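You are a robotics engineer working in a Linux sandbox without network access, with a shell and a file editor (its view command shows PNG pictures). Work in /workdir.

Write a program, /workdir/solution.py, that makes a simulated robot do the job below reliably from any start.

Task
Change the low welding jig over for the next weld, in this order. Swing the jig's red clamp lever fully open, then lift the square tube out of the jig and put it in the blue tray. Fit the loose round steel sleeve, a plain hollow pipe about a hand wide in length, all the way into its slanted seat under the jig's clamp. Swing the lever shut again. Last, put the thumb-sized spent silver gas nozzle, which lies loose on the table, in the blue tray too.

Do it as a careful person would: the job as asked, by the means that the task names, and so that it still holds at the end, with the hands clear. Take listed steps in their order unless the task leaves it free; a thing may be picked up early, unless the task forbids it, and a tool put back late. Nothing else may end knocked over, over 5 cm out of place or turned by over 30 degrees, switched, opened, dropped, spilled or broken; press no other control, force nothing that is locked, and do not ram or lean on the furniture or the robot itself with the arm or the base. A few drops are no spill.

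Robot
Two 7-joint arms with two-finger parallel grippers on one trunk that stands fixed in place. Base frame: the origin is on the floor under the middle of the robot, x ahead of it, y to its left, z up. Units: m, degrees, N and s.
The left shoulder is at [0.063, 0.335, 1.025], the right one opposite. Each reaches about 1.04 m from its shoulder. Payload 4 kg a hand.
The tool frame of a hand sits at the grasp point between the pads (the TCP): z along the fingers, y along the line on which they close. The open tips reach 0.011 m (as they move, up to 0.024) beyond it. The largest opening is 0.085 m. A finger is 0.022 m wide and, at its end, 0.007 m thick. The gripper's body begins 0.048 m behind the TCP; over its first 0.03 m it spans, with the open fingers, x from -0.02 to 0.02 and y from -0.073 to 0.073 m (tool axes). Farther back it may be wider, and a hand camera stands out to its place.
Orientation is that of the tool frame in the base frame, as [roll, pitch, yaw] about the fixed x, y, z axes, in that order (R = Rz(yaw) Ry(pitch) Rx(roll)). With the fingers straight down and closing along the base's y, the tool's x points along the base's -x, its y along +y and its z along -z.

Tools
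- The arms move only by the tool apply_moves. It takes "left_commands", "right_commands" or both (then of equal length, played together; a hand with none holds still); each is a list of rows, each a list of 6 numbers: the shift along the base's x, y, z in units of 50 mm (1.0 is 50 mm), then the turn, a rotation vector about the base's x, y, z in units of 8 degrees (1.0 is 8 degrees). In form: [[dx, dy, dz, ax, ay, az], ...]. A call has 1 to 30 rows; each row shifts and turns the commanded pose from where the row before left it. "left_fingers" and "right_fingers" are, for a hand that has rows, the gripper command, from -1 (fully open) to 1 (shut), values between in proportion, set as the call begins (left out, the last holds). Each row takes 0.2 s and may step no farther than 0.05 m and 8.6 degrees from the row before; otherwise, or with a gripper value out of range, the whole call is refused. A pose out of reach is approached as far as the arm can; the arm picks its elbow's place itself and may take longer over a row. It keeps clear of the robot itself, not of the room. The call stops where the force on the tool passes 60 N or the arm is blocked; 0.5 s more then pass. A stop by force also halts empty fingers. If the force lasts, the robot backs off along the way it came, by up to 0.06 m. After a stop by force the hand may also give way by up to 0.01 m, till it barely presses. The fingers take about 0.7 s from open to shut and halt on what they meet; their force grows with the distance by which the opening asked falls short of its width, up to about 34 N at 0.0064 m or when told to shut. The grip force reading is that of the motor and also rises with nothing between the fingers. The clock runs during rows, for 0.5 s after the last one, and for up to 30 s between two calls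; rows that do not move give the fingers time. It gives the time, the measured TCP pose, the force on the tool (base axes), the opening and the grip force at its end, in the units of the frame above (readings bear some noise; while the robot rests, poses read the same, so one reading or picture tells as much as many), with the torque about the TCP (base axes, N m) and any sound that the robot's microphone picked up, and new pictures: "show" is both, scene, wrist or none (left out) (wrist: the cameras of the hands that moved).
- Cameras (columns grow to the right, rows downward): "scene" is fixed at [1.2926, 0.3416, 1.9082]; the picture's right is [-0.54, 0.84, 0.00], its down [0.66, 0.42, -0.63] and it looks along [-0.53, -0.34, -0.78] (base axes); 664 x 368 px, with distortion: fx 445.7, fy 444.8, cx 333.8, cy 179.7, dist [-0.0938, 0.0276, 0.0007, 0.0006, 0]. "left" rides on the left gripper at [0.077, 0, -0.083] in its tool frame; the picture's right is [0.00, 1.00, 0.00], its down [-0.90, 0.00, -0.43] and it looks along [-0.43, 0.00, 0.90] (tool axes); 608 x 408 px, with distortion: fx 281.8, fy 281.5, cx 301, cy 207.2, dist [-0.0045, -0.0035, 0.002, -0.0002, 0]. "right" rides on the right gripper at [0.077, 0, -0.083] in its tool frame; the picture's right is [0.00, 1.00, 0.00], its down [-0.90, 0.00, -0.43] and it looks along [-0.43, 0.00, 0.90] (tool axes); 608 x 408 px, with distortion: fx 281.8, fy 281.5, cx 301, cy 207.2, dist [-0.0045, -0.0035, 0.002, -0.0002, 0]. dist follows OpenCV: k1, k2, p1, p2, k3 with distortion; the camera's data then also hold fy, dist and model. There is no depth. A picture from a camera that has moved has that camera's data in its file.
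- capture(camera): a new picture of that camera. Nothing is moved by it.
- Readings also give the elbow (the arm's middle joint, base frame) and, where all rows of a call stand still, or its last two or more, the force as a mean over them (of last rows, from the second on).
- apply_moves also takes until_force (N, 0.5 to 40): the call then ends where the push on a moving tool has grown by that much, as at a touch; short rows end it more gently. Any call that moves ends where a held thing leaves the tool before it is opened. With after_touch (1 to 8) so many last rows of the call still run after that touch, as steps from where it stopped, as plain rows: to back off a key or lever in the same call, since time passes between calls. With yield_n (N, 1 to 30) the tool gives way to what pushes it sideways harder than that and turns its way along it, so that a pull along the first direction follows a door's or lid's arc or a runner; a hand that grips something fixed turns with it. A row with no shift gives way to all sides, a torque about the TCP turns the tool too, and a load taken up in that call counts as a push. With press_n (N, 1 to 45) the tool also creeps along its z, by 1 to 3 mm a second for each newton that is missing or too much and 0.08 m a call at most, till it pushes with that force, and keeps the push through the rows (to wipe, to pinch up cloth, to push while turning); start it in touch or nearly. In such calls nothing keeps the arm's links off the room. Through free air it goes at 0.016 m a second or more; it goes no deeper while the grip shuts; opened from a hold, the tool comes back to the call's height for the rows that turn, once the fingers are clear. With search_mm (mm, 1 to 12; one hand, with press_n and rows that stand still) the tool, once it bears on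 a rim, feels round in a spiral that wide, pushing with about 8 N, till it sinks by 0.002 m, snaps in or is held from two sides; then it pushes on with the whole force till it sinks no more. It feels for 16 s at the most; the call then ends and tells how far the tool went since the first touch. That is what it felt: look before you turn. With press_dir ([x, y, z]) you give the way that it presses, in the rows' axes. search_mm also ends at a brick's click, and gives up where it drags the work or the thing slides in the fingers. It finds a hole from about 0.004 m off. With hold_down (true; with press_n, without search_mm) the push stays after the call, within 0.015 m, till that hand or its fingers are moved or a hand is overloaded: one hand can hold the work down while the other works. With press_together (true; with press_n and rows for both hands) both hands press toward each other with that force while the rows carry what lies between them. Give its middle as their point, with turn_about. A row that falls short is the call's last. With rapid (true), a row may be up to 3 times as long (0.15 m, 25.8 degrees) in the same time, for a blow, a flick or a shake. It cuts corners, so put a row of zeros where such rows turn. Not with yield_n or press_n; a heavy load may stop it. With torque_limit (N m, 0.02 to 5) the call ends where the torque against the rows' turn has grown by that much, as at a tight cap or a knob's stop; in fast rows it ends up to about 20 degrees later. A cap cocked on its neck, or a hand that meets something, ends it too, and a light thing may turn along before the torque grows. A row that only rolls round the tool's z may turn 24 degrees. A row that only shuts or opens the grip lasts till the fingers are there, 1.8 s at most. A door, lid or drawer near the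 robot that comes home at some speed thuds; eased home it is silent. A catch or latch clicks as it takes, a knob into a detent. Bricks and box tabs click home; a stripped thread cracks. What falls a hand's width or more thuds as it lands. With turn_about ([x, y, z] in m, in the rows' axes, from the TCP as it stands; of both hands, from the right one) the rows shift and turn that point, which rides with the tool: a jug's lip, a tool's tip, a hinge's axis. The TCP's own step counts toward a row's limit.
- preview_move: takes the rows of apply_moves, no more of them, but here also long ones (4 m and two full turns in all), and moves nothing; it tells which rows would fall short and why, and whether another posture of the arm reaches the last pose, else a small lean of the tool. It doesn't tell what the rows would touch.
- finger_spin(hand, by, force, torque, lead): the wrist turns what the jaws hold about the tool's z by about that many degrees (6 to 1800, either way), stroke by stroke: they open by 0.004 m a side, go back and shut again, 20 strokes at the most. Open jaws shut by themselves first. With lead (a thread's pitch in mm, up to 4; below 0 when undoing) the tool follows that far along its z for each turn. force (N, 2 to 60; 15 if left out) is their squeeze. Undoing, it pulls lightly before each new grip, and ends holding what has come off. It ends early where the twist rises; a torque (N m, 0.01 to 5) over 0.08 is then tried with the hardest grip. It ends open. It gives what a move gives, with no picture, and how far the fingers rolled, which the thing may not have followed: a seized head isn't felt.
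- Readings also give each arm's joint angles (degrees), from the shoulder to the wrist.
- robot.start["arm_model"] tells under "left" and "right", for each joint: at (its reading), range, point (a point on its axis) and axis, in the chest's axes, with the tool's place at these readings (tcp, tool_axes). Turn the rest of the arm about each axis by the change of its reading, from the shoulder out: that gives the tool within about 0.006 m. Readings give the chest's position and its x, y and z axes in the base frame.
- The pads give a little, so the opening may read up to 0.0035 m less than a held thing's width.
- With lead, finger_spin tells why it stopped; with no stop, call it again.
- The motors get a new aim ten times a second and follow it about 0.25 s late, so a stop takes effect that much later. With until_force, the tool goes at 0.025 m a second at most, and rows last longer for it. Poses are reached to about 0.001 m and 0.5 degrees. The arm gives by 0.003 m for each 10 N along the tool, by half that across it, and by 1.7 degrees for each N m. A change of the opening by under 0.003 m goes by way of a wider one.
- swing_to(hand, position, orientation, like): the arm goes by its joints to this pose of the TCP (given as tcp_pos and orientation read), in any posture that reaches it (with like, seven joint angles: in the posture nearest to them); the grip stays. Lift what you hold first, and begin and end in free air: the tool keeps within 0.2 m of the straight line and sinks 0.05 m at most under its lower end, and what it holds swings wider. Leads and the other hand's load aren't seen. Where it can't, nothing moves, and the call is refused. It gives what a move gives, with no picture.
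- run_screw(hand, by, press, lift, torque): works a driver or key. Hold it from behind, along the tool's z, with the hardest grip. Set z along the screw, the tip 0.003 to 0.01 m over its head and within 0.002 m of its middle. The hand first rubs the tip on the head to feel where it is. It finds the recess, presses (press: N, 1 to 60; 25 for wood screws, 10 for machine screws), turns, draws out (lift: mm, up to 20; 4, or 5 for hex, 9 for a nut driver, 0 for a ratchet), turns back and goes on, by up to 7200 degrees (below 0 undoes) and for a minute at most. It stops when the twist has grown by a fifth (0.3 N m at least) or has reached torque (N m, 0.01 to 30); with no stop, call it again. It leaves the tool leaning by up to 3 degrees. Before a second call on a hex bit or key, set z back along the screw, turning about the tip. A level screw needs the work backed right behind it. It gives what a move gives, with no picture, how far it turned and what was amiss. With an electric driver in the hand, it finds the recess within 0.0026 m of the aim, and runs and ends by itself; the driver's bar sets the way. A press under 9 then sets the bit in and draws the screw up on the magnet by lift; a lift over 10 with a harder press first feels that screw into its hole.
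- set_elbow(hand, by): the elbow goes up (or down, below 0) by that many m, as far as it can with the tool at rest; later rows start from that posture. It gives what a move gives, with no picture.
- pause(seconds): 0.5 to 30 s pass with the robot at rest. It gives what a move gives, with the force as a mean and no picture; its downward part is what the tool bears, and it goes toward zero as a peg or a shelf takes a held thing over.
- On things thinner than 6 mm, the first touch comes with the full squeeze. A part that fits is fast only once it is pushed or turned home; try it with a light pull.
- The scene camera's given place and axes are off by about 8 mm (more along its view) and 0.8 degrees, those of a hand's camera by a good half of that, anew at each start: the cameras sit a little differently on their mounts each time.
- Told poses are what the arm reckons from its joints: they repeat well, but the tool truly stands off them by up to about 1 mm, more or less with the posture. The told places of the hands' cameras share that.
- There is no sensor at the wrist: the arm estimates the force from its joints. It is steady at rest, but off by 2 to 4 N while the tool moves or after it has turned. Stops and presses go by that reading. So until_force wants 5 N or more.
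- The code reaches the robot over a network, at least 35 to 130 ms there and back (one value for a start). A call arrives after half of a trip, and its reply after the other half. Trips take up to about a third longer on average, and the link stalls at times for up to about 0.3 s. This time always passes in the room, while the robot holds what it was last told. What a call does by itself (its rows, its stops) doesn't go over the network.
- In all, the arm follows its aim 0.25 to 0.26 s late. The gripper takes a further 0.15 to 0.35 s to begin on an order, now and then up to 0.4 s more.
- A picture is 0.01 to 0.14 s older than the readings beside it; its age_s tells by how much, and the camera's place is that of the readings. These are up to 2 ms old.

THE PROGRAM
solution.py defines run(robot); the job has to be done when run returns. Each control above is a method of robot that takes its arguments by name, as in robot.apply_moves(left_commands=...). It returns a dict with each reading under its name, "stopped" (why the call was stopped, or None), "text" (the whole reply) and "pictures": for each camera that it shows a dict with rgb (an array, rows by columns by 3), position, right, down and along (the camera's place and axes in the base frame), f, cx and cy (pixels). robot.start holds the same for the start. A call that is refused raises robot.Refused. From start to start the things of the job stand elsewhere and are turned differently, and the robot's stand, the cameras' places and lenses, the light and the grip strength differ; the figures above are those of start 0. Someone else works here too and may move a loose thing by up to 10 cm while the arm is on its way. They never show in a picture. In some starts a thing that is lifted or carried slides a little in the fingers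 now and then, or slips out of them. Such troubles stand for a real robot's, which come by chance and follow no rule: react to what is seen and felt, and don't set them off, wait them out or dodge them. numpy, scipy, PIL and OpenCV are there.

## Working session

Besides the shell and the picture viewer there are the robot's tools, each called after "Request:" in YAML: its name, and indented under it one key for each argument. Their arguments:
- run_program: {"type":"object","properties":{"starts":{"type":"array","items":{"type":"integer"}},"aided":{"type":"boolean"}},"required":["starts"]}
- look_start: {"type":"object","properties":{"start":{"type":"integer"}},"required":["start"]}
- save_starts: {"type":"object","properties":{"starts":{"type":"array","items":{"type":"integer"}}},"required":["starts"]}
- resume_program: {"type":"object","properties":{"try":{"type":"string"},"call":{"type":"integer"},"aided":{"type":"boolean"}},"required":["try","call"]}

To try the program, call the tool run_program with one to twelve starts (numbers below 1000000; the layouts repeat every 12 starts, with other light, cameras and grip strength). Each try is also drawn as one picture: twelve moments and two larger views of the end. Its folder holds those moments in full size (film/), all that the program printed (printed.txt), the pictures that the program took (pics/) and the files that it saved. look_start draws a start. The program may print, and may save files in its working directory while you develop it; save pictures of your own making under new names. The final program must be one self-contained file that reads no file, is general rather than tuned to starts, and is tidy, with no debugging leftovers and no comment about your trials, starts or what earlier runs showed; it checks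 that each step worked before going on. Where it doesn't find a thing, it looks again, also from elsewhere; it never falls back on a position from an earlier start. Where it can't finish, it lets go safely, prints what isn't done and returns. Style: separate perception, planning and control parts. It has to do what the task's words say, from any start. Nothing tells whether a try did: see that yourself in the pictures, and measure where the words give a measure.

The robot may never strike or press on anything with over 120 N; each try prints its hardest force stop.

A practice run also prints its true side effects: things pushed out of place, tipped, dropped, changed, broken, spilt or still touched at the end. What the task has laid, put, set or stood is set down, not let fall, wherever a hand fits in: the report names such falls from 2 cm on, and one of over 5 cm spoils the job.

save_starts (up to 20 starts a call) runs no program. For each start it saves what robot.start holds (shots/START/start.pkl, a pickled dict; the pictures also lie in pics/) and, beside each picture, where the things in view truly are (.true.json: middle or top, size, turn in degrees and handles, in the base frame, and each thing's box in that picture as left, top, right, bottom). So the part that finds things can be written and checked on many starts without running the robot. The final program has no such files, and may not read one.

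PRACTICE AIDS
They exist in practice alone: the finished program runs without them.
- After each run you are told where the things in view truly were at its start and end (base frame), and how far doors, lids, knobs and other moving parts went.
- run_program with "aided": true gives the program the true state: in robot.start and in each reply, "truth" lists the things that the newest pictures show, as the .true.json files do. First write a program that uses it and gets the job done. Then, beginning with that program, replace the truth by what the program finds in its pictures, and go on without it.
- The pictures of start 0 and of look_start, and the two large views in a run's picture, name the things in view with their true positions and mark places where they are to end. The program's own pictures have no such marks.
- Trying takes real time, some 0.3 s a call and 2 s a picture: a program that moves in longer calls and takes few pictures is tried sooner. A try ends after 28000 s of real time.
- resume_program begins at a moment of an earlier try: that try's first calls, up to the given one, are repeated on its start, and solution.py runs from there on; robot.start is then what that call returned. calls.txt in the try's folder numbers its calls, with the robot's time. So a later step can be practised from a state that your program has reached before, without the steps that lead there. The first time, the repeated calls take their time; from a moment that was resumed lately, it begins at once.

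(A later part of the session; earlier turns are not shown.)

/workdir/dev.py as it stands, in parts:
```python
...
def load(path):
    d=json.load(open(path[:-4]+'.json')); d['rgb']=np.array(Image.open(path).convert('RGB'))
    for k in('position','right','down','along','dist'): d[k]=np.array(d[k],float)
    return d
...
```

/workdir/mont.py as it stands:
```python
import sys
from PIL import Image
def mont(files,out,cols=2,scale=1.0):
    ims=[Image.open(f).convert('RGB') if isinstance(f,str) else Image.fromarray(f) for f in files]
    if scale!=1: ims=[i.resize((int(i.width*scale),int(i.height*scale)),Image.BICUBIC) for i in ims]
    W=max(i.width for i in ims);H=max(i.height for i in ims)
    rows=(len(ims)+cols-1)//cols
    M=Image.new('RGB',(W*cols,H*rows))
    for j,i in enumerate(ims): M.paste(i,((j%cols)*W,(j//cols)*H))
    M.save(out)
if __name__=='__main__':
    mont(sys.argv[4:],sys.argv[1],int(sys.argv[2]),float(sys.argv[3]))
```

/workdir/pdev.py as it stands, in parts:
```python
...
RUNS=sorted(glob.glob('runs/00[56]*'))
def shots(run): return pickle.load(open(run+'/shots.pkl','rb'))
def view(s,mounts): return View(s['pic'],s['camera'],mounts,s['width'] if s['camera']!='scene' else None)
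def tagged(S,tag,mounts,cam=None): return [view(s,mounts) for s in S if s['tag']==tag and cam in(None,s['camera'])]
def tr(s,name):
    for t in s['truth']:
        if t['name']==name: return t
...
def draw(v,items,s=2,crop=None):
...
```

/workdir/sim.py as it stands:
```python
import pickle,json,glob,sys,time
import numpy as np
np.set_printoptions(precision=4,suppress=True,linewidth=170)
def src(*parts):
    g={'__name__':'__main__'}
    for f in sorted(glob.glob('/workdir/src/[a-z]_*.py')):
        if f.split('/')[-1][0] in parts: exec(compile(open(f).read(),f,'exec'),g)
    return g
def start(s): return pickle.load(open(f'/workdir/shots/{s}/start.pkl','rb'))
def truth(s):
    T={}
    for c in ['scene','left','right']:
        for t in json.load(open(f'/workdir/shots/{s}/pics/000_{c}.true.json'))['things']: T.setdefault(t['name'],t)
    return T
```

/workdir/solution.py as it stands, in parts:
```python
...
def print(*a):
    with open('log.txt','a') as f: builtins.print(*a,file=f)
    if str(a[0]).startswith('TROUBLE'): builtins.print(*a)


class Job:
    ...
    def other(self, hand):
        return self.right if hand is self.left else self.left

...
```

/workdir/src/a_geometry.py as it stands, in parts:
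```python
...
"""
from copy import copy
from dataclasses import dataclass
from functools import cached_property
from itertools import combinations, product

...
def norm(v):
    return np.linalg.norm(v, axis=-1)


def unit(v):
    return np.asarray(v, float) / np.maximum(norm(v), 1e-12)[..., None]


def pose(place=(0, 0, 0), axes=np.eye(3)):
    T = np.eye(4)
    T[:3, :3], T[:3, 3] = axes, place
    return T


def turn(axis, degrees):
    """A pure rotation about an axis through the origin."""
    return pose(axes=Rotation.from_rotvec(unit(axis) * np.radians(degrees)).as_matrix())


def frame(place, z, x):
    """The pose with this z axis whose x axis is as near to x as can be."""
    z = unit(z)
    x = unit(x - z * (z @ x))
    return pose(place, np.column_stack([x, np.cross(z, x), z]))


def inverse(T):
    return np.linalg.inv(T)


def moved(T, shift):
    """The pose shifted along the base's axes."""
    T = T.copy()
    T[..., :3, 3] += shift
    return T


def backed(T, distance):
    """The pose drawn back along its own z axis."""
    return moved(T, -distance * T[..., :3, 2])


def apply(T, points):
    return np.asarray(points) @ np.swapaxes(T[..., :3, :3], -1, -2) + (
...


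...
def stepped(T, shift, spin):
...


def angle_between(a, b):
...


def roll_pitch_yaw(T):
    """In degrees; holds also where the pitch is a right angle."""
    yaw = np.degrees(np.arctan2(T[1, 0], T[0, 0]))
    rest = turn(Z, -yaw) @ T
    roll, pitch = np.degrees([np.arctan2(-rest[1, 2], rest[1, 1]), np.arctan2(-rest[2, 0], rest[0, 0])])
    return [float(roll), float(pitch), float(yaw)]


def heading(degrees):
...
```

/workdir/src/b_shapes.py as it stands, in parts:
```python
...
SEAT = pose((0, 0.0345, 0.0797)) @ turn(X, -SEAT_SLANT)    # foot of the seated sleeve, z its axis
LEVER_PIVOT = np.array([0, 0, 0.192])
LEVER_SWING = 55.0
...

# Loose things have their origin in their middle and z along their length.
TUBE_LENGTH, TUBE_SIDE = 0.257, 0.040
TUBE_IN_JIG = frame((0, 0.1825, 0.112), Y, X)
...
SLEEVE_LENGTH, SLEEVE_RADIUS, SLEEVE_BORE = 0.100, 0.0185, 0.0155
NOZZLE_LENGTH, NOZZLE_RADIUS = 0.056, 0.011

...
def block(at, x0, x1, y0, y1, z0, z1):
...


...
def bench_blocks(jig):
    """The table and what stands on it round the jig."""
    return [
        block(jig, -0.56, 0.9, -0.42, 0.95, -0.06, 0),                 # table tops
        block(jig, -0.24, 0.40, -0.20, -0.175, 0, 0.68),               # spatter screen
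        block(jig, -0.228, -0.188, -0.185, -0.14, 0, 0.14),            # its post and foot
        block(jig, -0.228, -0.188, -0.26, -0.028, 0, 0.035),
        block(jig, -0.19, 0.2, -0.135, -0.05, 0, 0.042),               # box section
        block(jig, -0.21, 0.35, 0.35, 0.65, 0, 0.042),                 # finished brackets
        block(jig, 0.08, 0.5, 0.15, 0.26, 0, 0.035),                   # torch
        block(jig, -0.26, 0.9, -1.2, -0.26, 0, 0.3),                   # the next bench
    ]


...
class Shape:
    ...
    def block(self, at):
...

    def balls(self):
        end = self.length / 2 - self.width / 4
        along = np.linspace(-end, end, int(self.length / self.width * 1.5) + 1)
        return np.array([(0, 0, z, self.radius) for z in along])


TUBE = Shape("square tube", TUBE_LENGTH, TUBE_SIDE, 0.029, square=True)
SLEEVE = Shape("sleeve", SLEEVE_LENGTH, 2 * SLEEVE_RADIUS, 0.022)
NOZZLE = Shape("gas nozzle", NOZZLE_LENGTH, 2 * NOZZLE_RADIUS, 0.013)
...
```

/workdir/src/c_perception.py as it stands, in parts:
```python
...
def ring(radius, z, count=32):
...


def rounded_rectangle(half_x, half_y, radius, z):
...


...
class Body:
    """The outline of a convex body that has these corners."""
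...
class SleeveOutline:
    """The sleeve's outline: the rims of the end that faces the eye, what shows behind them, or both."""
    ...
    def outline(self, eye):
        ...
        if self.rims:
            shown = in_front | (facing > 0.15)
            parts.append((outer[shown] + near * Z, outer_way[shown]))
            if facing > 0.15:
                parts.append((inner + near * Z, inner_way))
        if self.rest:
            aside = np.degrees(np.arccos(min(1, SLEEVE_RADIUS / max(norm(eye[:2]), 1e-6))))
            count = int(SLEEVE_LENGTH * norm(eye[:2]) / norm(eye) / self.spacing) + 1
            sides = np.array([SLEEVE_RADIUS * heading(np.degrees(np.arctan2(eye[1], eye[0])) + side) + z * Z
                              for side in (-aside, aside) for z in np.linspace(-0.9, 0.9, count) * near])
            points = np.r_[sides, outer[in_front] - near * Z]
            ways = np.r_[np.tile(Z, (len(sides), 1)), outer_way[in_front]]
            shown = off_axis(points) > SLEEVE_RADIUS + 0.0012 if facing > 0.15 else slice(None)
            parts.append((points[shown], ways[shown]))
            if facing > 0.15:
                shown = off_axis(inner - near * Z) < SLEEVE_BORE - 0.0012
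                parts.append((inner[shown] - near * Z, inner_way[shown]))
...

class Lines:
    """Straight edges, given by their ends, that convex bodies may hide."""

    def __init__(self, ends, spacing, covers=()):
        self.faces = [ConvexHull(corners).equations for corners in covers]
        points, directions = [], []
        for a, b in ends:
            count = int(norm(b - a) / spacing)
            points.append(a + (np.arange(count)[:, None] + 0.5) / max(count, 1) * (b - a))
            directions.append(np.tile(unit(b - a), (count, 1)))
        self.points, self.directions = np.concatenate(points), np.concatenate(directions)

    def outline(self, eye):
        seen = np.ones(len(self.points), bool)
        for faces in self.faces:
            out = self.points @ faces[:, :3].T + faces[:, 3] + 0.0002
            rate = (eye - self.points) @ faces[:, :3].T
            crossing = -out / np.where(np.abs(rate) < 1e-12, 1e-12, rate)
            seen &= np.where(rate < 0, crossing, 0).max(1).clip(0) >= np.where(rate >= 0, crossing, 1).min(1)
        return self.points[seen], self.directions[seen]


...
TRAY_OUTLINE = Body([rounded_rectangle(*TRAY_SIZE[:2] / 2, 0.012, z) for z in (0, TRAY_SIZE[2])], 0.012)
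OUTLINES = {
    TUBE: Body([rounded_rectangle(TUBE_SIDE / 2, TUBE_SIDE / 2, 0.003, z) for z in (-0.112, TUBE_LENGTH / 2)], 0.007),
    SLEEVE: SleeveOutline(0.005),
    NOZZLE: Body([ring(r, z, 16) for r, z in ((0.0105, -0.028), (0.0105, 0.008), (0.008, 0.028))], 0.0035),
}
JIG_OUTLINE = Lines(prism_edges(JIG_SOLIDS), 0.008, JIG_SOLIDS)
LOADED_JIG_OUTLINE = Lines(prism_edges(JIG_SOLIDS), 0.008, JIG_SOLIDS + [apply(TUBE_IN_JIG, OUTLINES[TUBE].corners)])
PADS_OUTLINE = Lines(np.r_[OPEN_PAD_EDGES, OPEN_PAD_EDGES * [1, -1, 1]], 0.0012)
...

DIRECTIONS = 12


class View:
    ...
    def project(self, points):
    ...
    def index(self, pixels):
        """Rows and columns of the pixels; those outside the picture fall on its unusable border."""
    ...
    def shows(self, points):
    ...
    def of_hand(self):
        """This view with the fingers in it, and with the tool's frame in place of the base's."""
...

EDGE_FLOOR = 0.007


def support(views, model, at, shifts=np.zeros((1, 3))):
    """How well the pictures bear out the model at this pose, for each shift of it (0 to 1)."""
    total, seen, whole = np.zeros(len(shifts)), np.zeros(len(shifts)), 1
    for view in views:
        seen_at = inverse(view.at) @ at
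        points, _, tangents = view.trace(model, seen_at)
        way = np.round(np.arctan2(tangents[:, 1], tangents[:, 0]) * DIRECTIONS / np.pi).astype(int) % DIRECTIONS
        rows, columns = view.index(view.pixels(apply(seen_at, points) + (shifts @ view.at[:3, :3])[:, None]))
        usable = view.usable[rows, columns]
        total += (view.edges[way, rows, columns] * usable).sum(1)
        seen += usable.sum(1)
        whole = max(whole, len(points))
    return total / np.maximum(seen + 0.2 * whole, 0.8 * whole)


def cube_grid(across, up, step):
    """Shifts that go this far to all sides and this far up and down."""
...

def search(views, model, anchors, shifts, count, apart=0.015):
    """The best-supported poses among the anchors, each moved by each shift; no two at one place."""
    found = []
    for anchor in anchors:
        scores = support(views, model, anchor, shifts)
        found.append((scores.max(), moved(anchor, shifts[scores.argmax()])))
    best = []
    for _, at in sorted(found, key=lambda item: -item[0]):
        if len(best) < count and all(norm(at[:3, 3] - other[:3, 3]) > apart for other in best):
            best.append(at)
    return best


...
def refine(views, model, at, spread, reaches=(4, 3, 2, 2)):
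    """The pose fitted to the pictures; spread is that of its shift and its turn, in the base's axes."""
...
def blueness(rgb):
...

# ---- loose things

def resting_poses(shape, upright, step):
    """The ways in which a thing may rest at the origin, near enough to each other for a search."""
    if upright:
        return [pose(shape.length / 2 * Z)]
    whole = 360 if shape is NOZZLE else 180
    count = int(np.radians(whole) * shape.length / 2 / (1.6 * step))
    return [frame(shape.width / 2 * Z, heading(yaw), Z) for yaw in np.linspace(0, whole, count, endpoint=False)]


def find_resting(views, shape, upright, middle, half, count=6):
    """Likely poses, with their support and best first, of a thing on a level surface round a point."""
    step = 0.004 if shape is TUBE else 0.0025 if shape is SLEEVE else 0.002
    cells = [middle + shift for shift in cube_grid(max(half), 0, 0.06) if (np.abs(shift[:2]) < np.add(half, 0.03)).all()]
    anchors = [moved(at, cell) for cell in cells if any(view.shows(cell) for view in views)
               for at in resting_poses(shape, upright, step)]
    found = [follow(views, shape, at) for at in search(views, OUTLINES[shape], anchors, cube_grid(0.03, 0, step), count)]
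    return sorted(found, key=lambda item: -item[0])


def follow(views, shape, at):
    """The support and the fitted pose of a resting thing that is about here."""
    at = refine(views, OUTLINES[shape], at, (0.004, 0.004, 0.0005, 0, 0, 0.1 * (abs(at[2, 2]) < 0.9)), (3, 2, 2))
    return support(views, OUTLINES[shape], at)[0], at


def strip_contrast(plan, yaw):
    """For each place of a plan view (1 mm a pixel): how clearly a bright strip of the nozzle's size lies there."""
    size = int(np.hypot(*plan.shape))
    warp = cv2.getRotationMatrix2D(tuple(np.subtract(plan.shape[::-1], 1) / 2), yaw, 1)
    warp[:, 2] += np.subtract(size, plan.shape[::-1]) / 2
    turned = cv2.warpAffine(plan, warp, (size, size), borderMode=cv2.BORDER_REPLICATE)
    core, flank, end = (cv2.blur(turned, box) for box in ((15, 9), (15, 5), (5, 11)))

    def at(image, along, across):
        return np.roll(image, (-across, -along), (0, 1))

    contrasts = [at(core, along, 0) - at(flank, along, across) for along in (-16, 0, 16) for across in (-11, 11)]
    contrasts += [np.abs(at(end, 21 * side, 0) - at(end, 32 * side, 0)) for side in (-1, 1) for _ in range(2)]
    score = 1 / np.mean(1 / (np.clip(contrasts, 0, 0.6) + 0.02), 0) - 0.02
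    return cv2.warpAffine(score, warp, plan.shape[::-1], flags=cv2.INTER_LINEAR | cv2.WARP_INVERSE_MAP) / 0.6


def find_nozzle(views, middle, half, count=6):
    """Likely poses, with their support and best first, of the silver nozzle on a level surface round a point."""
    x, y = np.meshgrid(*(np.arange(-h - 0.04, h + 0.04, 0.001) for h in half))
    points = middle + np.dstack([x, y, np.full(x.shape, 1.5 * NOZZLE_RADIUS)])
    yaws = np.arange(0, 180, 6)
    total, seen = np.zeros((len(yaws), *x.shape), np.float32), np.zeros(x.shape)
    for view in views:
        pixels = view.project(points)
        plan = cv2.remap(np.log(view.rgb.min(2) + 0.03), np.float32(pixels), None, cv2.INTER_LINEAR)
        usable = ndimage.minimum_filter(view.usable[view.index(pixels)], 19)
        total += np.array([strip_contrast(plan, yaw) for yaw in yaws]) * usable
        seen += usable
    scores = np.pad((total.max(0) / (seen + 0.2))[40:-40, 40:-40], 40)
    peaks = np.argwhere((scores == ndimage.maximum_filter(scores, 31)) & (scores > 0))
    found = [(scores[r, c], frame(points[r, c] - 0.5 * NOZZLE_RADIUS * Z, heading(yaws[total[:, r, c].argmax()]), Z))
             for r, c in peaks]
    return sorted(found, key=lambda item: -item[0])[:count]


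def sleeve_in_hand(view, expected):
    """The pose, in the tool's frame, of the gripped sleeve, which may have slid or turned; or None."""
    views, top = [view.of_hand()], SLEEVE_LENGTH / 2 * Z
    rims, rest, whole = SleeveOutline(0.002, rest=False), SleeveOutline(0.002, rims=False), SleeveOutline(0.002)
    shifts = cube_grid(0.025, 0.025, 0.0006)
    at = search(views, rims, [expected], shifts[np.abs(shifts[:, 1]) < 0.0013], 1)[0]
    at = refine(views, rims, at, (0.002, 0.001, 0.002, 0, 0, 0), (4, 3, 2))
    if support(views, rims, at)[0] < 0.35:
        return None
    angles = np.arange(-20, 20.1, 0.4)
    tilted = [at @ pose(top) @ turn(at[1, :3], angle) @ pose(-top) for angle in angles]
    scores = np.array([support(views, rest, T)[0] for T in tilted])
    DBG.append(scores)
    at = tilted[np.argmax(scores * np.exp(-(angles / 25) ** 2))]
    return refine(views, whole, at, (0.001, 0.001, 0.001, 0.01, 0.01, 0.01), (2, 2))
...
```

View /workdir/viz/m.png

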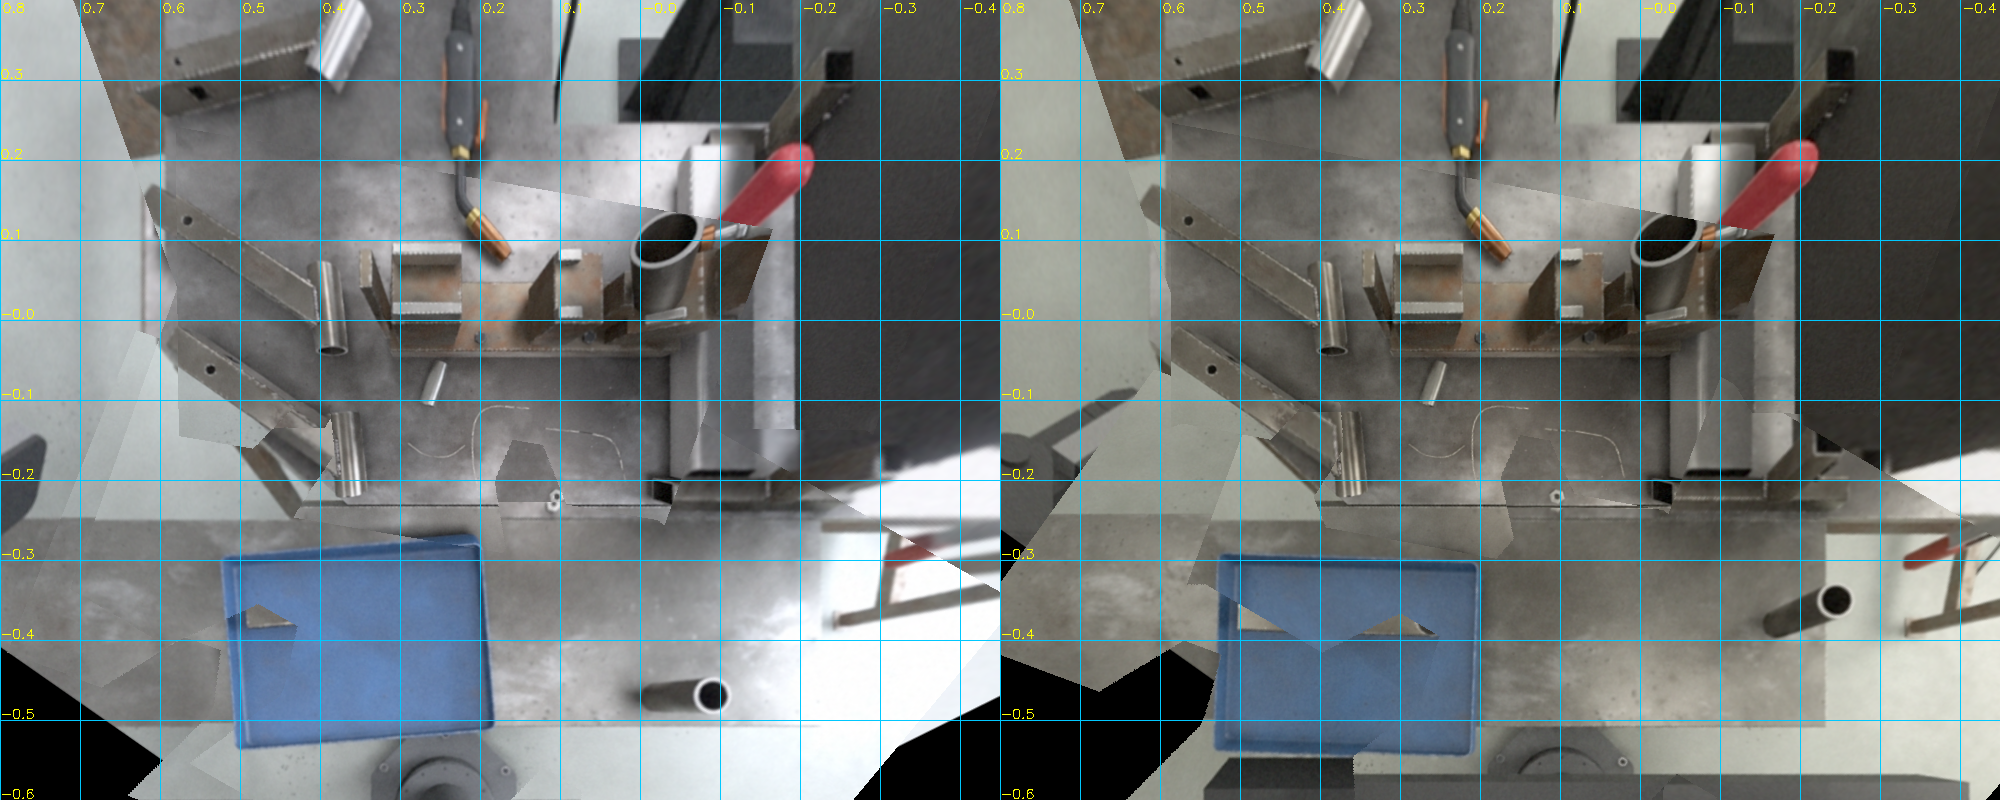

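```bash
cd /workdir && mkdir -p old && cp -r src old/src_aided && cp solution.py old/solution_aided.py && python - <<'E'
import re
def sub(path, old, new, count=1):
    s=open(path).read()
    assert old in s, (path, old)
    open(path,'w').write(s.replace(old,new,count))

# ---------------- geometry
sub('src/a_geometry.py','from copy import copy\n','from contextlib import suppress\nfrom copy import copy\n')
sub('src/a_geometry.py','from functools import cached_property\n','from functools import cached_property, partial\n')
open('src/a_geometry.py','a').write('''

def bearing(v):
    return np.degrees(np.arctan2(v[1], v[0]))


def distance(A, B):
    return norm(A[:3, 3] - B[:3, 3])
''')
sub('src/a_geometry.py','def backed(T, distance):','def backed(T, way):')
sub('src/a_geometry.py','return moved(T, -distance * T[..., :3, 2])','return moved(T, -way * T[..., :3, 2])')
sub('src/a_geometry.py','yaw = np.degrees(np.arctan2(T[1, 0], T[0, 0]))','yaw = bearing(T[:3, 0])')

# ---------------- shapes
sub('src/b_shapes.py','''        block(jig, -0.21, 0.35, 0.35, 0.65, 0, 0.042),                 # finished brackets
        block(jig, 0.08, 0.5, 0.15, 0.26, 0, 0.035),                   # torch
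        block(jig, -0.26, 0.9, -1.2, -0.26, 0, 0.3),                   # the next bench
    ]
''','''        block(jig, 0.075, 0.5, 0.16, 0.25, 0, 0.035),                  # torch
        block(jig, -0.26, 0.9, -1.2, -0.26, 0, 0.3),                   # the next bench
        block(jig, -0.33, -0.26, -0.5, -0.37, 0, 0.15),
        block(jig, 0.24, 0.42, 0.33, 0.65, 0, 0.042),                  # finished brackets
        block(jig, -0.04, 0.072, 0.367, 0.412, 0, 0.04),
        block(jig, -0.22, -0.11, 0.344, 0.389, 0, 0.04),
        block(jig @ pose((0.02, 0.41, 0)) @ turn(Z, -33), -0.023, 0.023, -0.02, 0.25, 0, 0.042),
        block(jig @ pose((-0.165, 0.385, 0)) @ turn(Z, -33), -0.023, 0.023, -0.02, 0.25, 0, 0.042),
    ]
''')
sub('src/b_shapes.py','''LEVER_PIVOT =''','''SLEEVE_IN_JIG_PLACEHOLDER
LEVER_PIVOT =''')
sub('src/b_shapes.py','SLEEVE_IN_JIG_PLACEHOLDER\n','')
sub('src/b_shapes.py','''NOZZLE_LENGTH, NOZZLE_RADIUS =''','''SLEEVE_IN_JIG = SEAT @ pose(SLEEVE_LENGTH / 2 * Z)
NOZZLE_LENGTH, NOZZLE_RADIUS =''')
sub('src/b_shapes.py','''# Loose things have''','''# The table tops round the jig, and spots from over which a camera sees all of them.
TABLE_LOW, TABLE_HIGH = np.array([-0.53, -0.30]), np.array([0.45, 0.95])
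TABLE_SPOTS = np.array([(-0.13, 0.18, 0), (-0.37, -0.1, 0), (-0.37, 0.28, 0), (0.14, 0.15, 0),
                        (-0.08, 0.5, 0), (-0.37, 0.66, 0)])

# Loose things have''')
sub('src/b_shapes.py','''    def balls(self):
''','''    def ends(self, at):
        return apply(at, [-self.length / 2 * Z, self.length / 2 * Z])

    def corners(self, at):
        return apply(at, np.array(list(product((-0.5, 0.5), repeat=3))) * [self.width, self.width, self.length])

    def balls(self):
''')

# ---------------- perception
p='src/c_perception.py'
sub(p,'DIRECTIONS = 12\n','DIRECTIONS = 12       # of edges that are told apart\nEDGE_FLOOR = 0.007    # change of brightness a pixel that is no more than grain\n')
sub(p,'EDGE_FLOOR = 0.007\n\n\ndef support','def support')
sub(p,'''    NOZZLE: Body([ring(r, z, 16) for r, z in ((0.0105, -0.028), (0.0105, 0.008), (0.008, 0.028))], 0.0035),
''','')
sub(p,'heading(np.degrees(np.arctan2(eye[1], eye[0])) + side)','heading(bearing(eye) + side)')
s=open(p).read()
a=s.index('# ---- loose things'); b=s.index('def strip_contrast'); c=s.index('def sleeve_in_hand')
s=s[:a]+'''# ---- loose things

LIKELY = {TUBE: 0.3, SLEEVE: 0.33, NOZZLE: 0.45}    # support from which a closer look is worth while
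SURE = {TUBE: 0.4, SLEEVE: 0.45, NOZZLE: 0.55}      # support from which near pictures are believed
SEARCH_STEPS = {TUBE: 0.004, SLEEVE: 0.0025}


def best_first(found):
    return sorted(found, key=lambda item: -item[0])


def is_upright(at):
    return abs(at[2, 2]) > 0.95


def follow(views, shape, at, level=True):
    """The support and the fitted pose of the tube or the sleeve that is about here."""
    if level:
        spread = (0.004, 0.004, 0.0005, 0, 0, 0 if is_upright(at) else 0.1)
    else:
        spread = (0.004, 0.004, 0.004, 0.05, 0.05, 0.05)
    at = refine(views, OUTLINES[shape], at, spread, (3, 2, 2))
    return support(views, OUTLINES[shape], at)[0], at


def find_resting(views, shape, upright, middle, half):
    """Likely poses, with their support, of the tube or the sleeve on a level surface round a point."""
    step = SEARCH_STEPS[shape]
    yaws = np.linspace(0, 180, int(shape.length / step), endpoint=False)
    ways = [pose(shape.length / 2 * Z)] if upright else [frame(shape.width / 2 * Z, heading(a), Z) for a in yaws]
    cells = [middle + shift for shift in cube_grid(half, 0, 0.06)]
    anchors = [moved(at, cell) for cell in cells if any(view.shows(cell) for view in views) for at in ways]
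    return [follow(views, shape, at) for at in search(views, OUTLINES[shape], anchors, cube_grid(0.03, 0, step), 12)]


def find_aslant(views, shape, at, rises):
    """Support and pose of what the first view shows as if it were here, though it may lie higher and aslant."""
    sight = views[0].at[:3, 3] - at[:3, 3]
    across = X if is_upright(at) else np.cross(at[:3, 2], Z)
    anchors = [stepped(at, rise * sight / sight[2], np.radians(tilt) * unit(across))
               for rise in rises for tilt in range(-24, 25, 3)]
    at = search(views, OUTLINES[shape], anchors, cube_grid(0.015, 0, SEARCH_STEPS[shape]), 1)[0]
    return follow(views, shape, at, level=False)


'''+s[b:c]+'''def find_loose(views, shape, middle, half):
    """Likely poses, with their support and best first, of a thing on a level surface round a point."""
    if shape is NOZZLE:
        return best_first(find_nozzle(views, middle, half))
    ways = (True, False) if shape is SLEEVE else (False,)
    return best_first(found for upright in ways for found in find_resting(views, shape, upright, middle, half))


def pin_down(views, shape, at):
    """The pose of a thing that the first of two near views showed about here; None if they don't bear it out."""
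    below = at[:3, 3] - (shape.length if is_upright(at) else shape.width) / 2 * Z
    found = find_loose(views, shape, below, 0.025)
    if found and found[0][0] > SURE[shape] + 0.08:
        return found[0][1]
    if shape is NOZZLE:
        sight = views[0].at[:3, 3] - below
        for rise in (0.014, 0.027):
            found += find_nozzle(views, below + rise * sight / sight[2], 0.025)
    else:
        found.append(find_aslant(views, shape, at, np.arange(0, 0.11, 0.005)))
    return next((at for score, at in best_first(found) if score > SURE[shape]), None)


def is_still_at(view, shape, at):
    """Whether a near picture shows the thing at this pose."""
    if shape is NOZZLE:
        found = find_nozzle([view], at[:3, 3] - NOZZLE_RADIUS * Z, 0.015)
    else:
        found = [follow([view], shape, search([view], OUTLINES[shape], [at], cube_grid(0.012, 0, 0.002), 1)[0])]
    return any(score > LIKELY[shape] and norm(np.cross(seen[:3, 3] - at[:3, 3], at[:3, 2])) < 0.005
               and distance(seen, at) < 0.013 and abs(seen[:3, 2] @ at[:3, 2]) > 0.96 for score, seen in found)


def sleeve_at_seat(views, jig):
    """The pose of the sleeve in or on its seat; None if it isn't there."""
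    seated = jig @ SLEEVE_IN_JIG
    anchors = [backed(seated, -out) for out in np.arange(-0.004, 0.03, 0.002)]
    at = search(views, OUTLINES[SLEEVE], anchors, cube_grid(0.004, 0, 0.001), 1)[0]
    score, at = follow(views, SLEEVE, at, level=False)
    return at if score > LIKELY[SLEEVE] else None


def sleeve_in_hand(view, expected):
    """The pose, in the tool's frame, of the gripped sleeve, which may have slid or turned."""
    views, top = [view.of_hand()], SLEEVE_LENGTH / 2 * Z
    rims, rest, whole = SleeveOutline(0.002, rest=False), SleeveOutline(0.002, rims=False), SleeveOutline(0.002)
    shifts = cube_grid(0.025, 0.025, 0.0006)
    at = search(views, rims, [expected], shifts[np.abs(shifts[:, 1]) < 0.0013], 1)[0]
    at = refine(views, rims, at, (0.002, 0.001, 0.002, 0, 0, 0), (4, 3, 2))
    if support(views, rims, at)[0] < 0.35:
        return expected
    angles = np.arange(-20, 20.1, 0.4)
    tilted = [at @ pose(top) @ turn(at[1, :3], angle) @ pose(-top) for angle in angles]
    trust = np.exp(-(angles / 25) ** 2) * (3 + np.exp(-(angles / 3) ** 2))
    at = tilted[np.argmax(trust * [support(views, rest, T)[0] for T in tilted])]
    return refine(views, whole, at, (0.001, 0.001, 0.001, 0.01, 0.01, 0.01), (2, 2))
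'''
s=s.replace('''def find_nozzle(views, middle, half, count=6):
    """Likely poses, with their support and best first, of the silver nozzle on a level surface round a point."""
    x, y = np.meshgrid(*(np.arange(-h - 0.04, h + 0.04, 0.001) for h in half))''','''def find_nozzle(views, middle, half):
    """Likely poses, with their support, of the silver nozzle on a level surface round a point."""
    x, y = np.meshgrid(*[np.arange(-half - 0.04, half + 0.04, 0.001)] * 2)''')
s=s.replace('''    found = [(scores[r, c], frame(points[r, c] - 0.5 * NOZZLE_RADIUS * Z, heading(yaws[total[:, r, c].argmax()]), Z))
             for r, c in peaks]
    return sorted(found, key=lambda item: -item[0])[:count]
''','''    return [(scores[r, c], frame(points[r, c] - 0.5 * NOZZLE_RADIUS * Z, heading(yaws[total[:, r, c].argmax()]), Z))
            for r, c in peaks]
''')
s=s.replace('''    for _, at in sorted(found, key=lambda item: -item[0]):
        if len(best) < count and all(norm(at[:3, 3] - other[:3, 3]) > apart for other in best):''','''    for _, at in best_first(found):
        if len(best) < count and all(distance(at, other) > apart for other in best):''')
bf='''def best_first(found):
    return sorted(found, key=lambda item: -item[0])


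'''
s=s.replace(bf,'').replace('def search(views',bf+'def search(views')
open(p,'w').write(s)
E
cat > t9.py <<'E'
from pdev import *
CAL=pickle.load(open('cal.pkl','rb'))
r=lambda v:np.round(np.array(v)*1000,1)
for run in RUNS:
    S=shots(run); j,m=CAL[run]; t=time.time(); out=[]
    if not tagged(S,'before gas nozzle',m): continue
    v=tagged(S,'before square tube',m)[0]; at=j@TUBE_IN_JIG
    sc,a=follow([v],TUBE,search([v],OUTLINES[TUBE],[at],cube_grid(.012,0,.002),1)[0]); out.append(f"tube {sc:.2f} {r((a-at)[:2,3])} {is_still_at(v,TUBE,at)}")
    T=[s for s in S if s['tag']=='tray']
    v=view(T[0],m); c=np.array(tr(T[0],'square tube')['centre'])
    F=find_loose([v],TUBE,np.r_[c[:2]+0.01,j[2,3]+0.004],0.06); out.append(f"tray {F[0][0]:.2f} {r((F[0][1][:3,3]-c)[:2])} /{F[1][0]:.2f}")
    v=view(T[1],m); c=np.array(tr(T[1],'spent gas nozzle')['centre'])
    F=find_loose([v],NOZZLE,np.r_[c[:2]+0.01,j[2,3]+0.004],0.1); out.append(f"noz {F[0][0]:.2f} {r((F[0][1][:3,3]-c)[:2])} /{F[1][0]:.2f}")
    V=tagged(S,'seated',m)+tagged(S,'seated side',m)
    for W in (V,V[:1]):
        a=sleeve_at_seat(W,j)
        out.append('None' if a is None else f"seat {support(W,OUTLINES[SLEEVE],a)[0]:.2f} {r((inverse(j@SLEEVE_IN_JIG)@a)[:3,3])} {angle_between(a[:3,2],(j@SEAT)[:3,2]):.1f}")
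    out.append(str(sleeve_at_seat(tagged(S,'seat',m),j) is None))
    print(run[9:],' | '.join(out),round(time.time()-t))
E
python t9.py
```

```text
start1 tube 0.48 [-0.5  9.7] True | tray 0.61 [45.1 18.8] /0.57 | noz 0.83 [-2.  0.] /0.83 | seat 0.62 [-0.9 -0.6 -0.6] 0.4 | seat 0.62 [-1.9 -0.9  2.3] 0.3 | True 2
start2 tube 0.38 [ 5.9 10. ] False | tray 0.54 [1.9 1. ] /0.52 | noz 0.83 [-1. -2.] /0.26 | seat 0.56 [-0.4 -1.2  0.7] 1.1 | seat 0.60 [-1.1 -1.4  2.2] 0.5 | True 2
start3 tube 0.32 [-0.3 -7.1] True | tray 0.54 [-46.8 -17.9] /0.54 | noz 0.83 [-4. -2.] /0.83 | seat 0.59 [ 0.5 -1.   0.1] 0.3 | seat 0.58 [-0.6 -0.8  2.7] 0.3 | True 2
start5 tube 0.35 [ 7.8 11.9] False | tray 0.52 [2.1 1. ] /0.48 | noz 0.83 [-1. -2.] /0.25 | seat 0.58 [-1.3 -0.   1.7] 1.5 | seat 0.55 [-1.3  0.4  2.6] 1.4 | True 2
start7 tube 0.44 [11.  2.] False | tray 0.55 [42.3 26. ] /0.52 | noz 0.82 [0. 1.] /0.49 | seat 0.56 [-0.7 -0.4 -0.1] 0.6 | seat 0.60 [-1.  -0.3  0.2] 0.5 | True 2
start10 tube 0.48 [10.2  8.3] False | tray 0.57 [43.2 17.2] /0.53 | noz 0.83 [-2.  1.] /0.41 | seat 0.58 [-0.2 -1.2  1.1] 0.4 | seat 0.63 [-0.9 -1.2  1.8] 0.2 | True 2
start11 tube 0.38 [8.8 4.3] False | tray 0.58 [41.9 27. ] /0.55 | noz 0.83 [ 0. -4.] /0.83 | seat 0.56 [-1.4 -0.6 -0. ] 1.0 | seat 0.53 [-2.  -0.8  1.7] 0.3 | True 2
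start12 tube 0.41 [9.2 2. ] False | tray 0.54 [2.3 1.2] /0.51 | noz 0.83 [ 0. -2.] /0.83 | seat 0.56 [-1.1 -0.5  1.2] 0.7 | seat 0.59 [-2.1 -0.4  2.1] 0.5 | True 2
start13 tube 0.49 [ 0.  -0.1] True | tray 0.62 [43.7  9.2] /0.59 | noz 0.83 [-2.  1.] /0.32 | seat 0.58 [-1.1 -0.6 -0.4] 0.4 | seat 0.59 [-1.7 -0.5  0.9] 0.2 | True 2
start14 tube 0.38 [ 8.2 10. ] False | tray 0.56 [ 2.5 -0.8] /0.52 | noz 0.83 [ 3. -4.] /0.83 | seat 0.59 [-0.8 -1.2  1.2] 0.6 | seat 0.60 [-1.4 -1.   2.1] 0.3 | True 2
start15 tube 0.25 [ 9.2 -0.9] False | tray 0.55 [-45.5  22. ] /0.54 | noz 0.83 [-2. -3.] /0.83 | seat 0.57 [-2.9 -0.2  1. ] 1.5 | seat 0.55 [-0.9 -1.1  1. ] 0.6 | True 2
start16 tube 0.48 [ 5.6 12. ] False | tray 0.57 [44.9 15. ] /0.53 | noz 0.83 [-2. -4.] /0.83 | seat 0.57 [-2.1 -0.4  0.1] 0.9 | seat 0.58 [-2.2 -0.6  1.2] 0.4 | True 2
start6 tube 0.41 [11.9  2. ] False | tray 0.57 [-48.5  14.2] /0.57 | noz 0.83 [-4. -2.] /0.24 | seat 0.58 [-0.4 -0.   0.1] 0.7 | seat 0.60 [-1.  -0.2  1.3] 0.4 | True 2
start8 tube 0.44 [-0.2 -2. ] True | tray 0.49 [ 46.4 -42.6] /0.47 | noz 0.83 [0. 0.] /0.53 | seat 0.58 [-2.4 -0.5 -0. ] 0.9 | seat 0.59 [-3.4 -0.5  2.1] 0.0 | True 2
start9 tube 0.37 [ 7.4 10.8] False | tray 0.55 [-45.9 -29.8] /0.52 | noz 0.83 [-2. -3.] /0.83 | seat 0.55 [-0.3 -0.7 -0.4] 0.4 | seat 0.57 [-2.  -1.   1.9] 0.6 | True 2
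```

```bash
cd /workdir && cat > t10.py <<'E'
from pdev import *
CAL=pickle.load(open('cal.pkl','rb')); ims=[]
for run in [r for r in RUNS if r.endswith(('start15','start2'))]:
    S=shots(run); j,m=CAL[run]; at=j@TUBE_IN_JIG
    for v in tagged(S,'before square tube',m)+tagged(S,'jig',m)[:2]:
        ims.append(draw(v,[(OUTLINES[TUBE],at)],2,330))
    T=[s for s in S if s['tag']=='tray'][0]; t=tr(T,'square tube')
    ims.append(draw(view(T,m),[(OUTLINES[TUBE],frame(t['centre'],-heading(t['yaw']),Z))],3,330))
mont(ims,'viz/m.png',4,0.75)
E
python t10.py
```

```text
(no output)
```

View /workdir/viz/m.png

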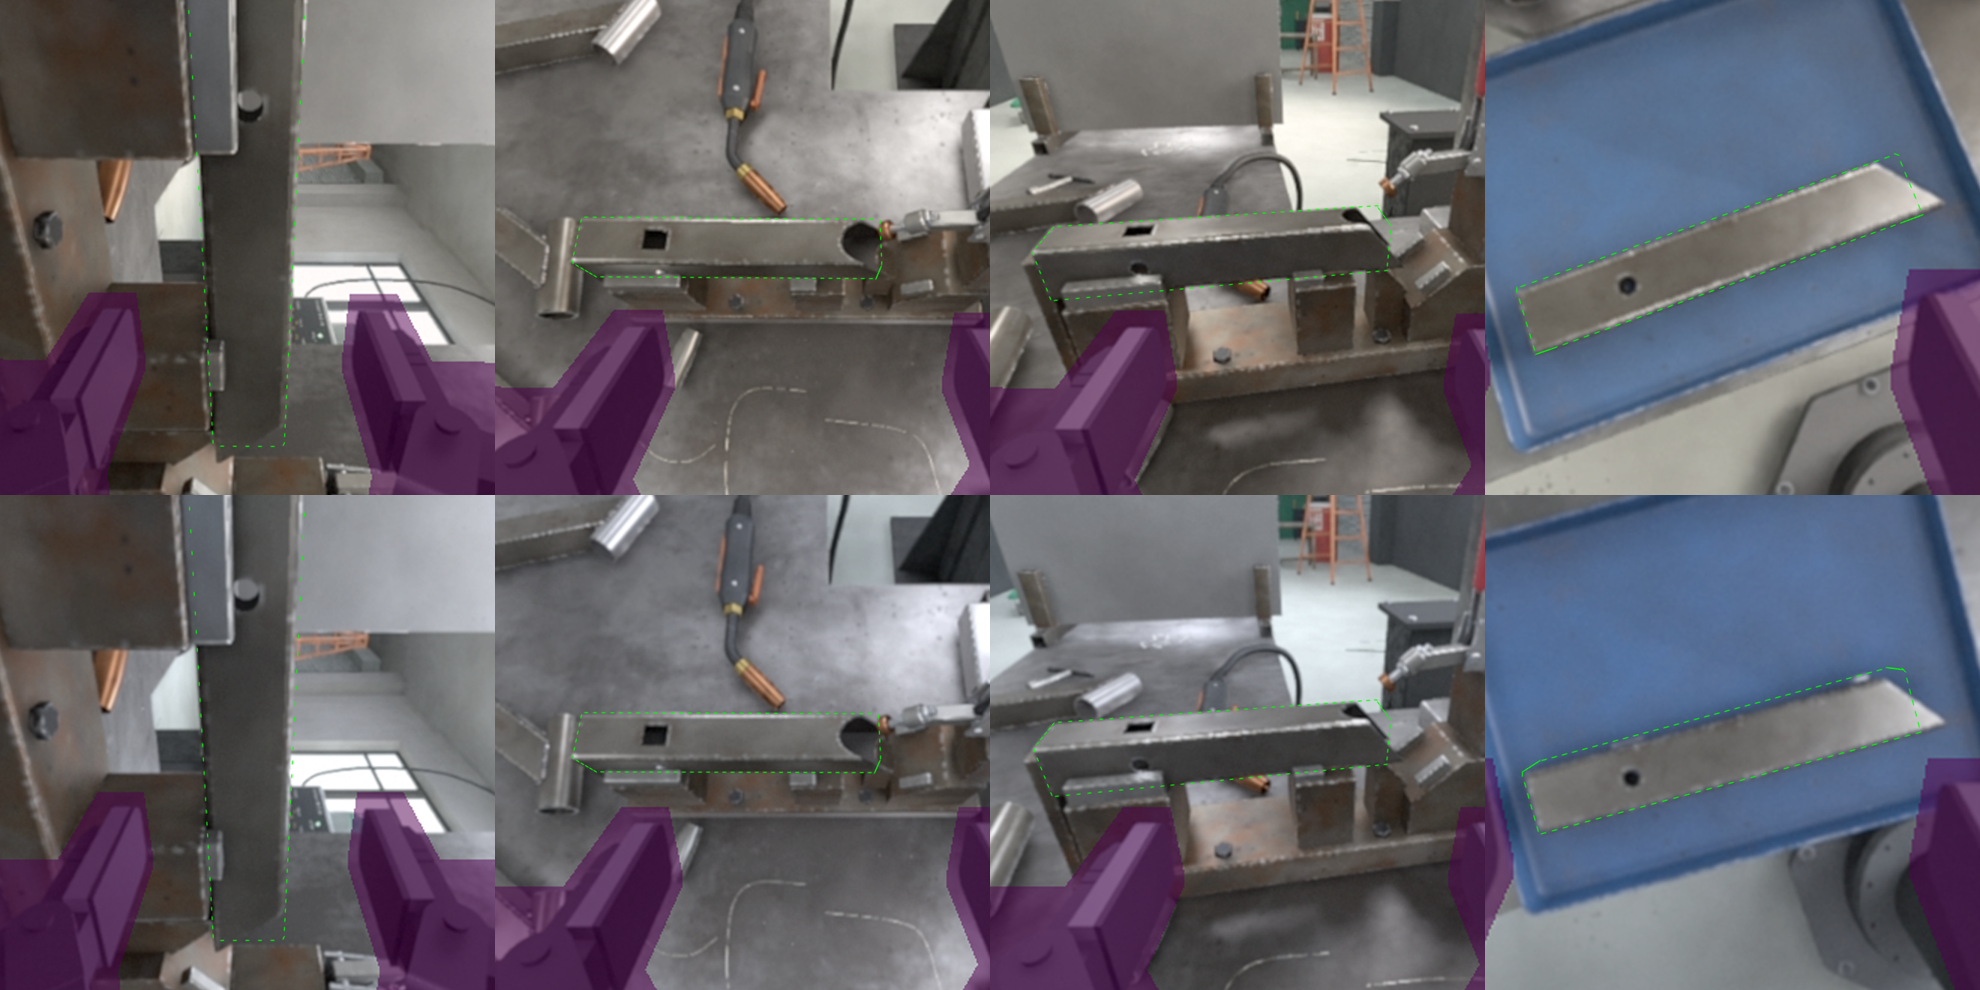

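```bash
cd /workdir && python - <<'E'
def sub(path, old, new, count=1):
    s=open(path).read()
    assert old in s, (path, old)
    open(path,'w').write(s.replace(old,new,count))
p='src/c_perception.py'
sub(p,'''OUTLINES = {
    TUBE: Body([rounded_rectangle(TUBE_SIDE / 2, TUBE_SIDE / 2, 0.003, z) for z in (-0.112, TUBE_LENGTH / 2)], 0.007),
    SLEEVE: SleeveOutline(0.005),
}
''','''OUTLINES = {TUBE: TubeOutline(), SLEEVE: SleeveOutline(0.005)}
''')
sub(p,'JIG_SOLIDS + [apply(TUBE_IN_JIG, OUTLINES[TUBE].corners)])','JIG_SOLIDS + [TUBE.corners(TUBE_IN_JIG)])')
sub(p,'''class Lines:''','''class TubeOutline:
    """The edges of the tube's faces that are turned to the eye. The coped end is left out."""

    def __init__(self):
        half, end = TUBE_SIDE / 2 - 0.0005, TUBE_LENGTH / 2
        long = [(x, y, z) for x, y in product((-half, half), repeat=2) for z in np.arange(-0.095, end, 0.011)]
        across = np.linspace(-0.8, 0.8, 10) * half
        short = [(x, y, end) for y in (-half, half) for x in across]
        self.points = np.array(long + short + [(y, x, z) for x, y, z in short])
        self.directions = np.repeat([Z, X, Y], [len(long), len(short), len(short)], 0)
        self.faces = np.sign(self.points) * (np.abs(self.points) >= [half, half, end])

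    def outline(self, eye):
        shown = (self.faces * unit(eye - self.points) > 0.1).any(1)
        return self.points[shown], self.directions[shown]


class Lines:''')
sub(p,'''    yaws = np.linspace(0, 180, int(shape.length / step), endpoint=False)
''','''    yaws = np.arange(0, 360 if shape.square else 180, 180 / round(shape.length / step))
''')
s=open(p).read()
a=s.index('def is_still_at'); b=s.index('def sleeve_at_seat')
s=s[:a]+'''def is_still_at(view, shape, at):
    """Whether a near picture shows the thing at this pose."""
    if shape is not NOZZLE:
        return support([view], OUTLINES[shape], at, cube_grid(0.003, 0.001, 0.001)).max() > LIKELY[shape]
    return any(score > LIKELY[shape] and abs(seen[:3, 2] @ at[:3, 2]) > 0.95
               and norm(np.cross(seen[:3, 3] - at[:3, 3], at[:3, 2])) < 0.005
               for score, seen in find_nozzle([view], at[:3, 3] - NOZZLE_RADIUS * Z, 0.012))


'''+s[b:]
s=s.replace('''    if shape is NOZZLE:
        return best_first(find_nozzle(views, middle, half))
    ways = (True, False) if shape is SLEEVE else (False,)
    return best_first(found for upright in ways for found in find_resting(views, shape, upright, middle, half))
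''','''    if shape is NOZZLE:
        return best_first(find_nozzle(views, middle, half))
    ways = (True, False) if shape is SLEEVE else (False,)
    found = [item for upright in ways for item in find_resting(views, shape, upright, middle, half)]
    return best_first(item for item in found if not shows_blue(views[0], np.linspace(*shape.ends(item[1]), 9)))
''')
s=s.replace('''def find_loose(''','''def shows_blue(view, points):
    return blueness(view.rgb[view.index(view.project(points))]).mean() > 0.4


def find_loose(''')
open(p,'w').write(s)
E
cat > t9.py <<'E'
from pdev import *
CAL=pickle.load(open('cal.pkl','rb'))
r=lambda v:np.round(np.array(v)*1000,1)
G=cube_grid(0.003, 0.001, 0.001)
for run in RUNS:
    S=shots(run); j,m=CAL[run]; t=time.time(); out=[]
    if not tagged(S,'before gas nozzle',m): continue
    v=tagged(S,'before square tube',m)[0]; at=j@TUBE_IN_JIG
    out.append(f"tube {support([v],OUTLINES[TUBE],at,G).max():.2f}/{max(support([v],OUTLINES[TUBE],moved(at,d),G).max() for d in ([.012,0,.012],[-.012,0,.012])):.2f}")
    V=tagged(S,'jig',m); out.append(f"jig {support(V,OUTLINES[TUBE],at)[0]:.2f} empty {support(tagged(S,'nozzle',m),OUTLINES[TUBE],at,G).max():.2f}")
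    T=[s for s in S if s['tag']=='tray']
    v=view(T[0],m); c=np.array(tr(T[0],'square tube')['centre'])
    F=find_loose([v],TUBE,np.r_[c[:2]+0.01,j[2,3]+0.004],0.12); out.append(f"tray {F[0][0]:.2f} {r((F[0][1][:3,3]-c)[:2])} /{[round(float(s),2) for s,a in F if norm(np.cross(a[:3,3]-c,a[:3,2]))>0.02][:1]}")
    v=tagged(S,'before sleeve',m)[0]; at=pose(next(tr(s,'round sleeve') for s in S if tr(s,'round sleeve'))['centre'])
    out.append(f"sleeve {support([v],OUTLINES[SLEEVE],at,G).max():.2f}/{max(support([v],OUTLINES[SLEEVE],moved(at,0.009*heading(d)),G).max() for d in range(0,360,45)):.2f}")
    v=tagged(S,'before gas nozzle',m)[0]; c=np.array(next(tr(s,'spent gas nozzle') for s in S if tr(s,'spent gas nozzle'))['centre'])
    a=pin_down(tagged(S,'nozzle',m),NOZZLE,frame(c+[0.003,0,0.001],X,Z)); out.append(f"noz {r(a[:3,3]-c)} {is_still_at(v,NOZZLE,a)}")
    a=pin_down(tagged(S,'sleeve',m),SLEEVE,moved(at,[.004,0.002,0])); out.append(f"sl {r(a[:3,3]-at[:3,3])}")
    print(run[9:],' | '.join(out),round(time.time()-t))
E
python t9.py
```

```text
start1 tube 0.60/0.18 | jig 0.49 empty 0.15 | tray 0.63 [-2.1 -0.1] /[0.45] | sleeve 0.66/0.46 | noz [ 0. -1.  1.] False | sl [-1.   0.4  0. ] 7
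start2 tube 0.46/0.14 | jig 0.46 empty 0.20 | tray 0.64 [1.  1.1] /[0.41] | sleeve 0.70/0.44 | noz [1. 0. 1.] True | sl [-0.1  0.6  0. ] 6
start3 tube 0.46/0.14 | jig 0.46 empty 0.17 | tray 0.53 [1.9 0.6] /[0.41] | sleeve 0.68/0.35 | noz [ 0. -1.  1.] True | sl [-0.5 -0.3  0.5] 6
start5 tube 0.46/0.13 | jig 0.46 empty 0.15 | tray 0.62 [0.7 1.3] /[0.38] | sleeve 0.67/0.40 | noz [1. 0. 1.] True | sl [ 0.1 -0.1  0.1] 6
start7 tube 0.48/0.15 | jig 0.46 empty 0.20 | tray 0.61 [  2.4 -23.7] /[] | sleeve 0.66/0.38 | noz [1. 0. 1.] True | sl [ 0.   0.8 -0.4] 7
start10 tube 0.49/0.13 | jig 0.46 empty 0.18 | tray 0.67 [ 0.6 26.5] /[0.41] | sleeve 0.71/0.43 | noz [-1. -2.  1.] True | sl [-0.5  1.5  0. ] 7
start11 tube 0.47/0.13 | jig 0.46 empty 0.17 | tray 0.64 [  2.6 -23.8] /[0.35] | sleeve 0.59/0.31 | noz [-2.  0.  1.] True | sl [-0.3  0.1  0. ] 7
start12 tube 0.43/0.13 | jig 0.48 empty 0.17 | tray 0.67 [1.3 1.3] /[0.4] | sleeve 0.69/0.48 | noz [1. 0. 1.] True | sl [-0.6  0.6 -0.2] 7
start13 tube 0.55/0.21 | jig 0.47 empty 0.19 | tray 0.69 [ 2.7 22.7] /[] | sleeve 0.69/0.36 | noz [ 0. -1.  1.] False | sl [-0.2  1.   0.1] 8
start14 tube 0.45/0.13 | jig 0.44 empty 0.15 | tray 0.66 [1.7 0.6] /[0.39] | sleeve 0.73/0.41 | noz [1. 0. 1.] True | sl [ 1.1 -0.6 -0.5] 7
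start15 tube 0.41/0.14 | jig 0.45 empty 0.18 | tray 0.54 [-1.   0.1] /[0.42] | sleeve 0.65/0.43 | noz [-2.  0.  1.] True | sl [-1.1 -0.4  0. ] 6
start16 tube 0.53/0.14 | jig 0.47 empty 0.19 | tray 0.65 [ 2.2 21.9] /[0.44] | sleeve 0.68/0.38 | noz [1. 1. 1.] True | sl [0.1 1.3 0.2] 7
start6 tube 0.49/0.14 | jig 0.45 empty 0.17 | tray 0.47 [-1.5 14.9] /[0.42] | sleeve 0.62/0.55 | noz [-2. -1.  1.] True | sl [-2.5  1.3 -0.1] 7
start8 tube 0.47/0.05 | jig 0.48 empty 0.15 | tray 0.61 [1.7 1.5] /[0.24] | sleeve 0.65/0.37 | noz [ 0. -1.  1.] True | sl [ 0.1  0.2 -0. ] 8
start9 tube 0.44/0.14 | jig 0.45 empty 0.18 | tray 0.49 [-0.4  0.6] /[0.32] | sleeve 0.66/0.40 | noz [ 0. -1.  1.] True | sl [-0.9 -0.2 -0.1] 8
```

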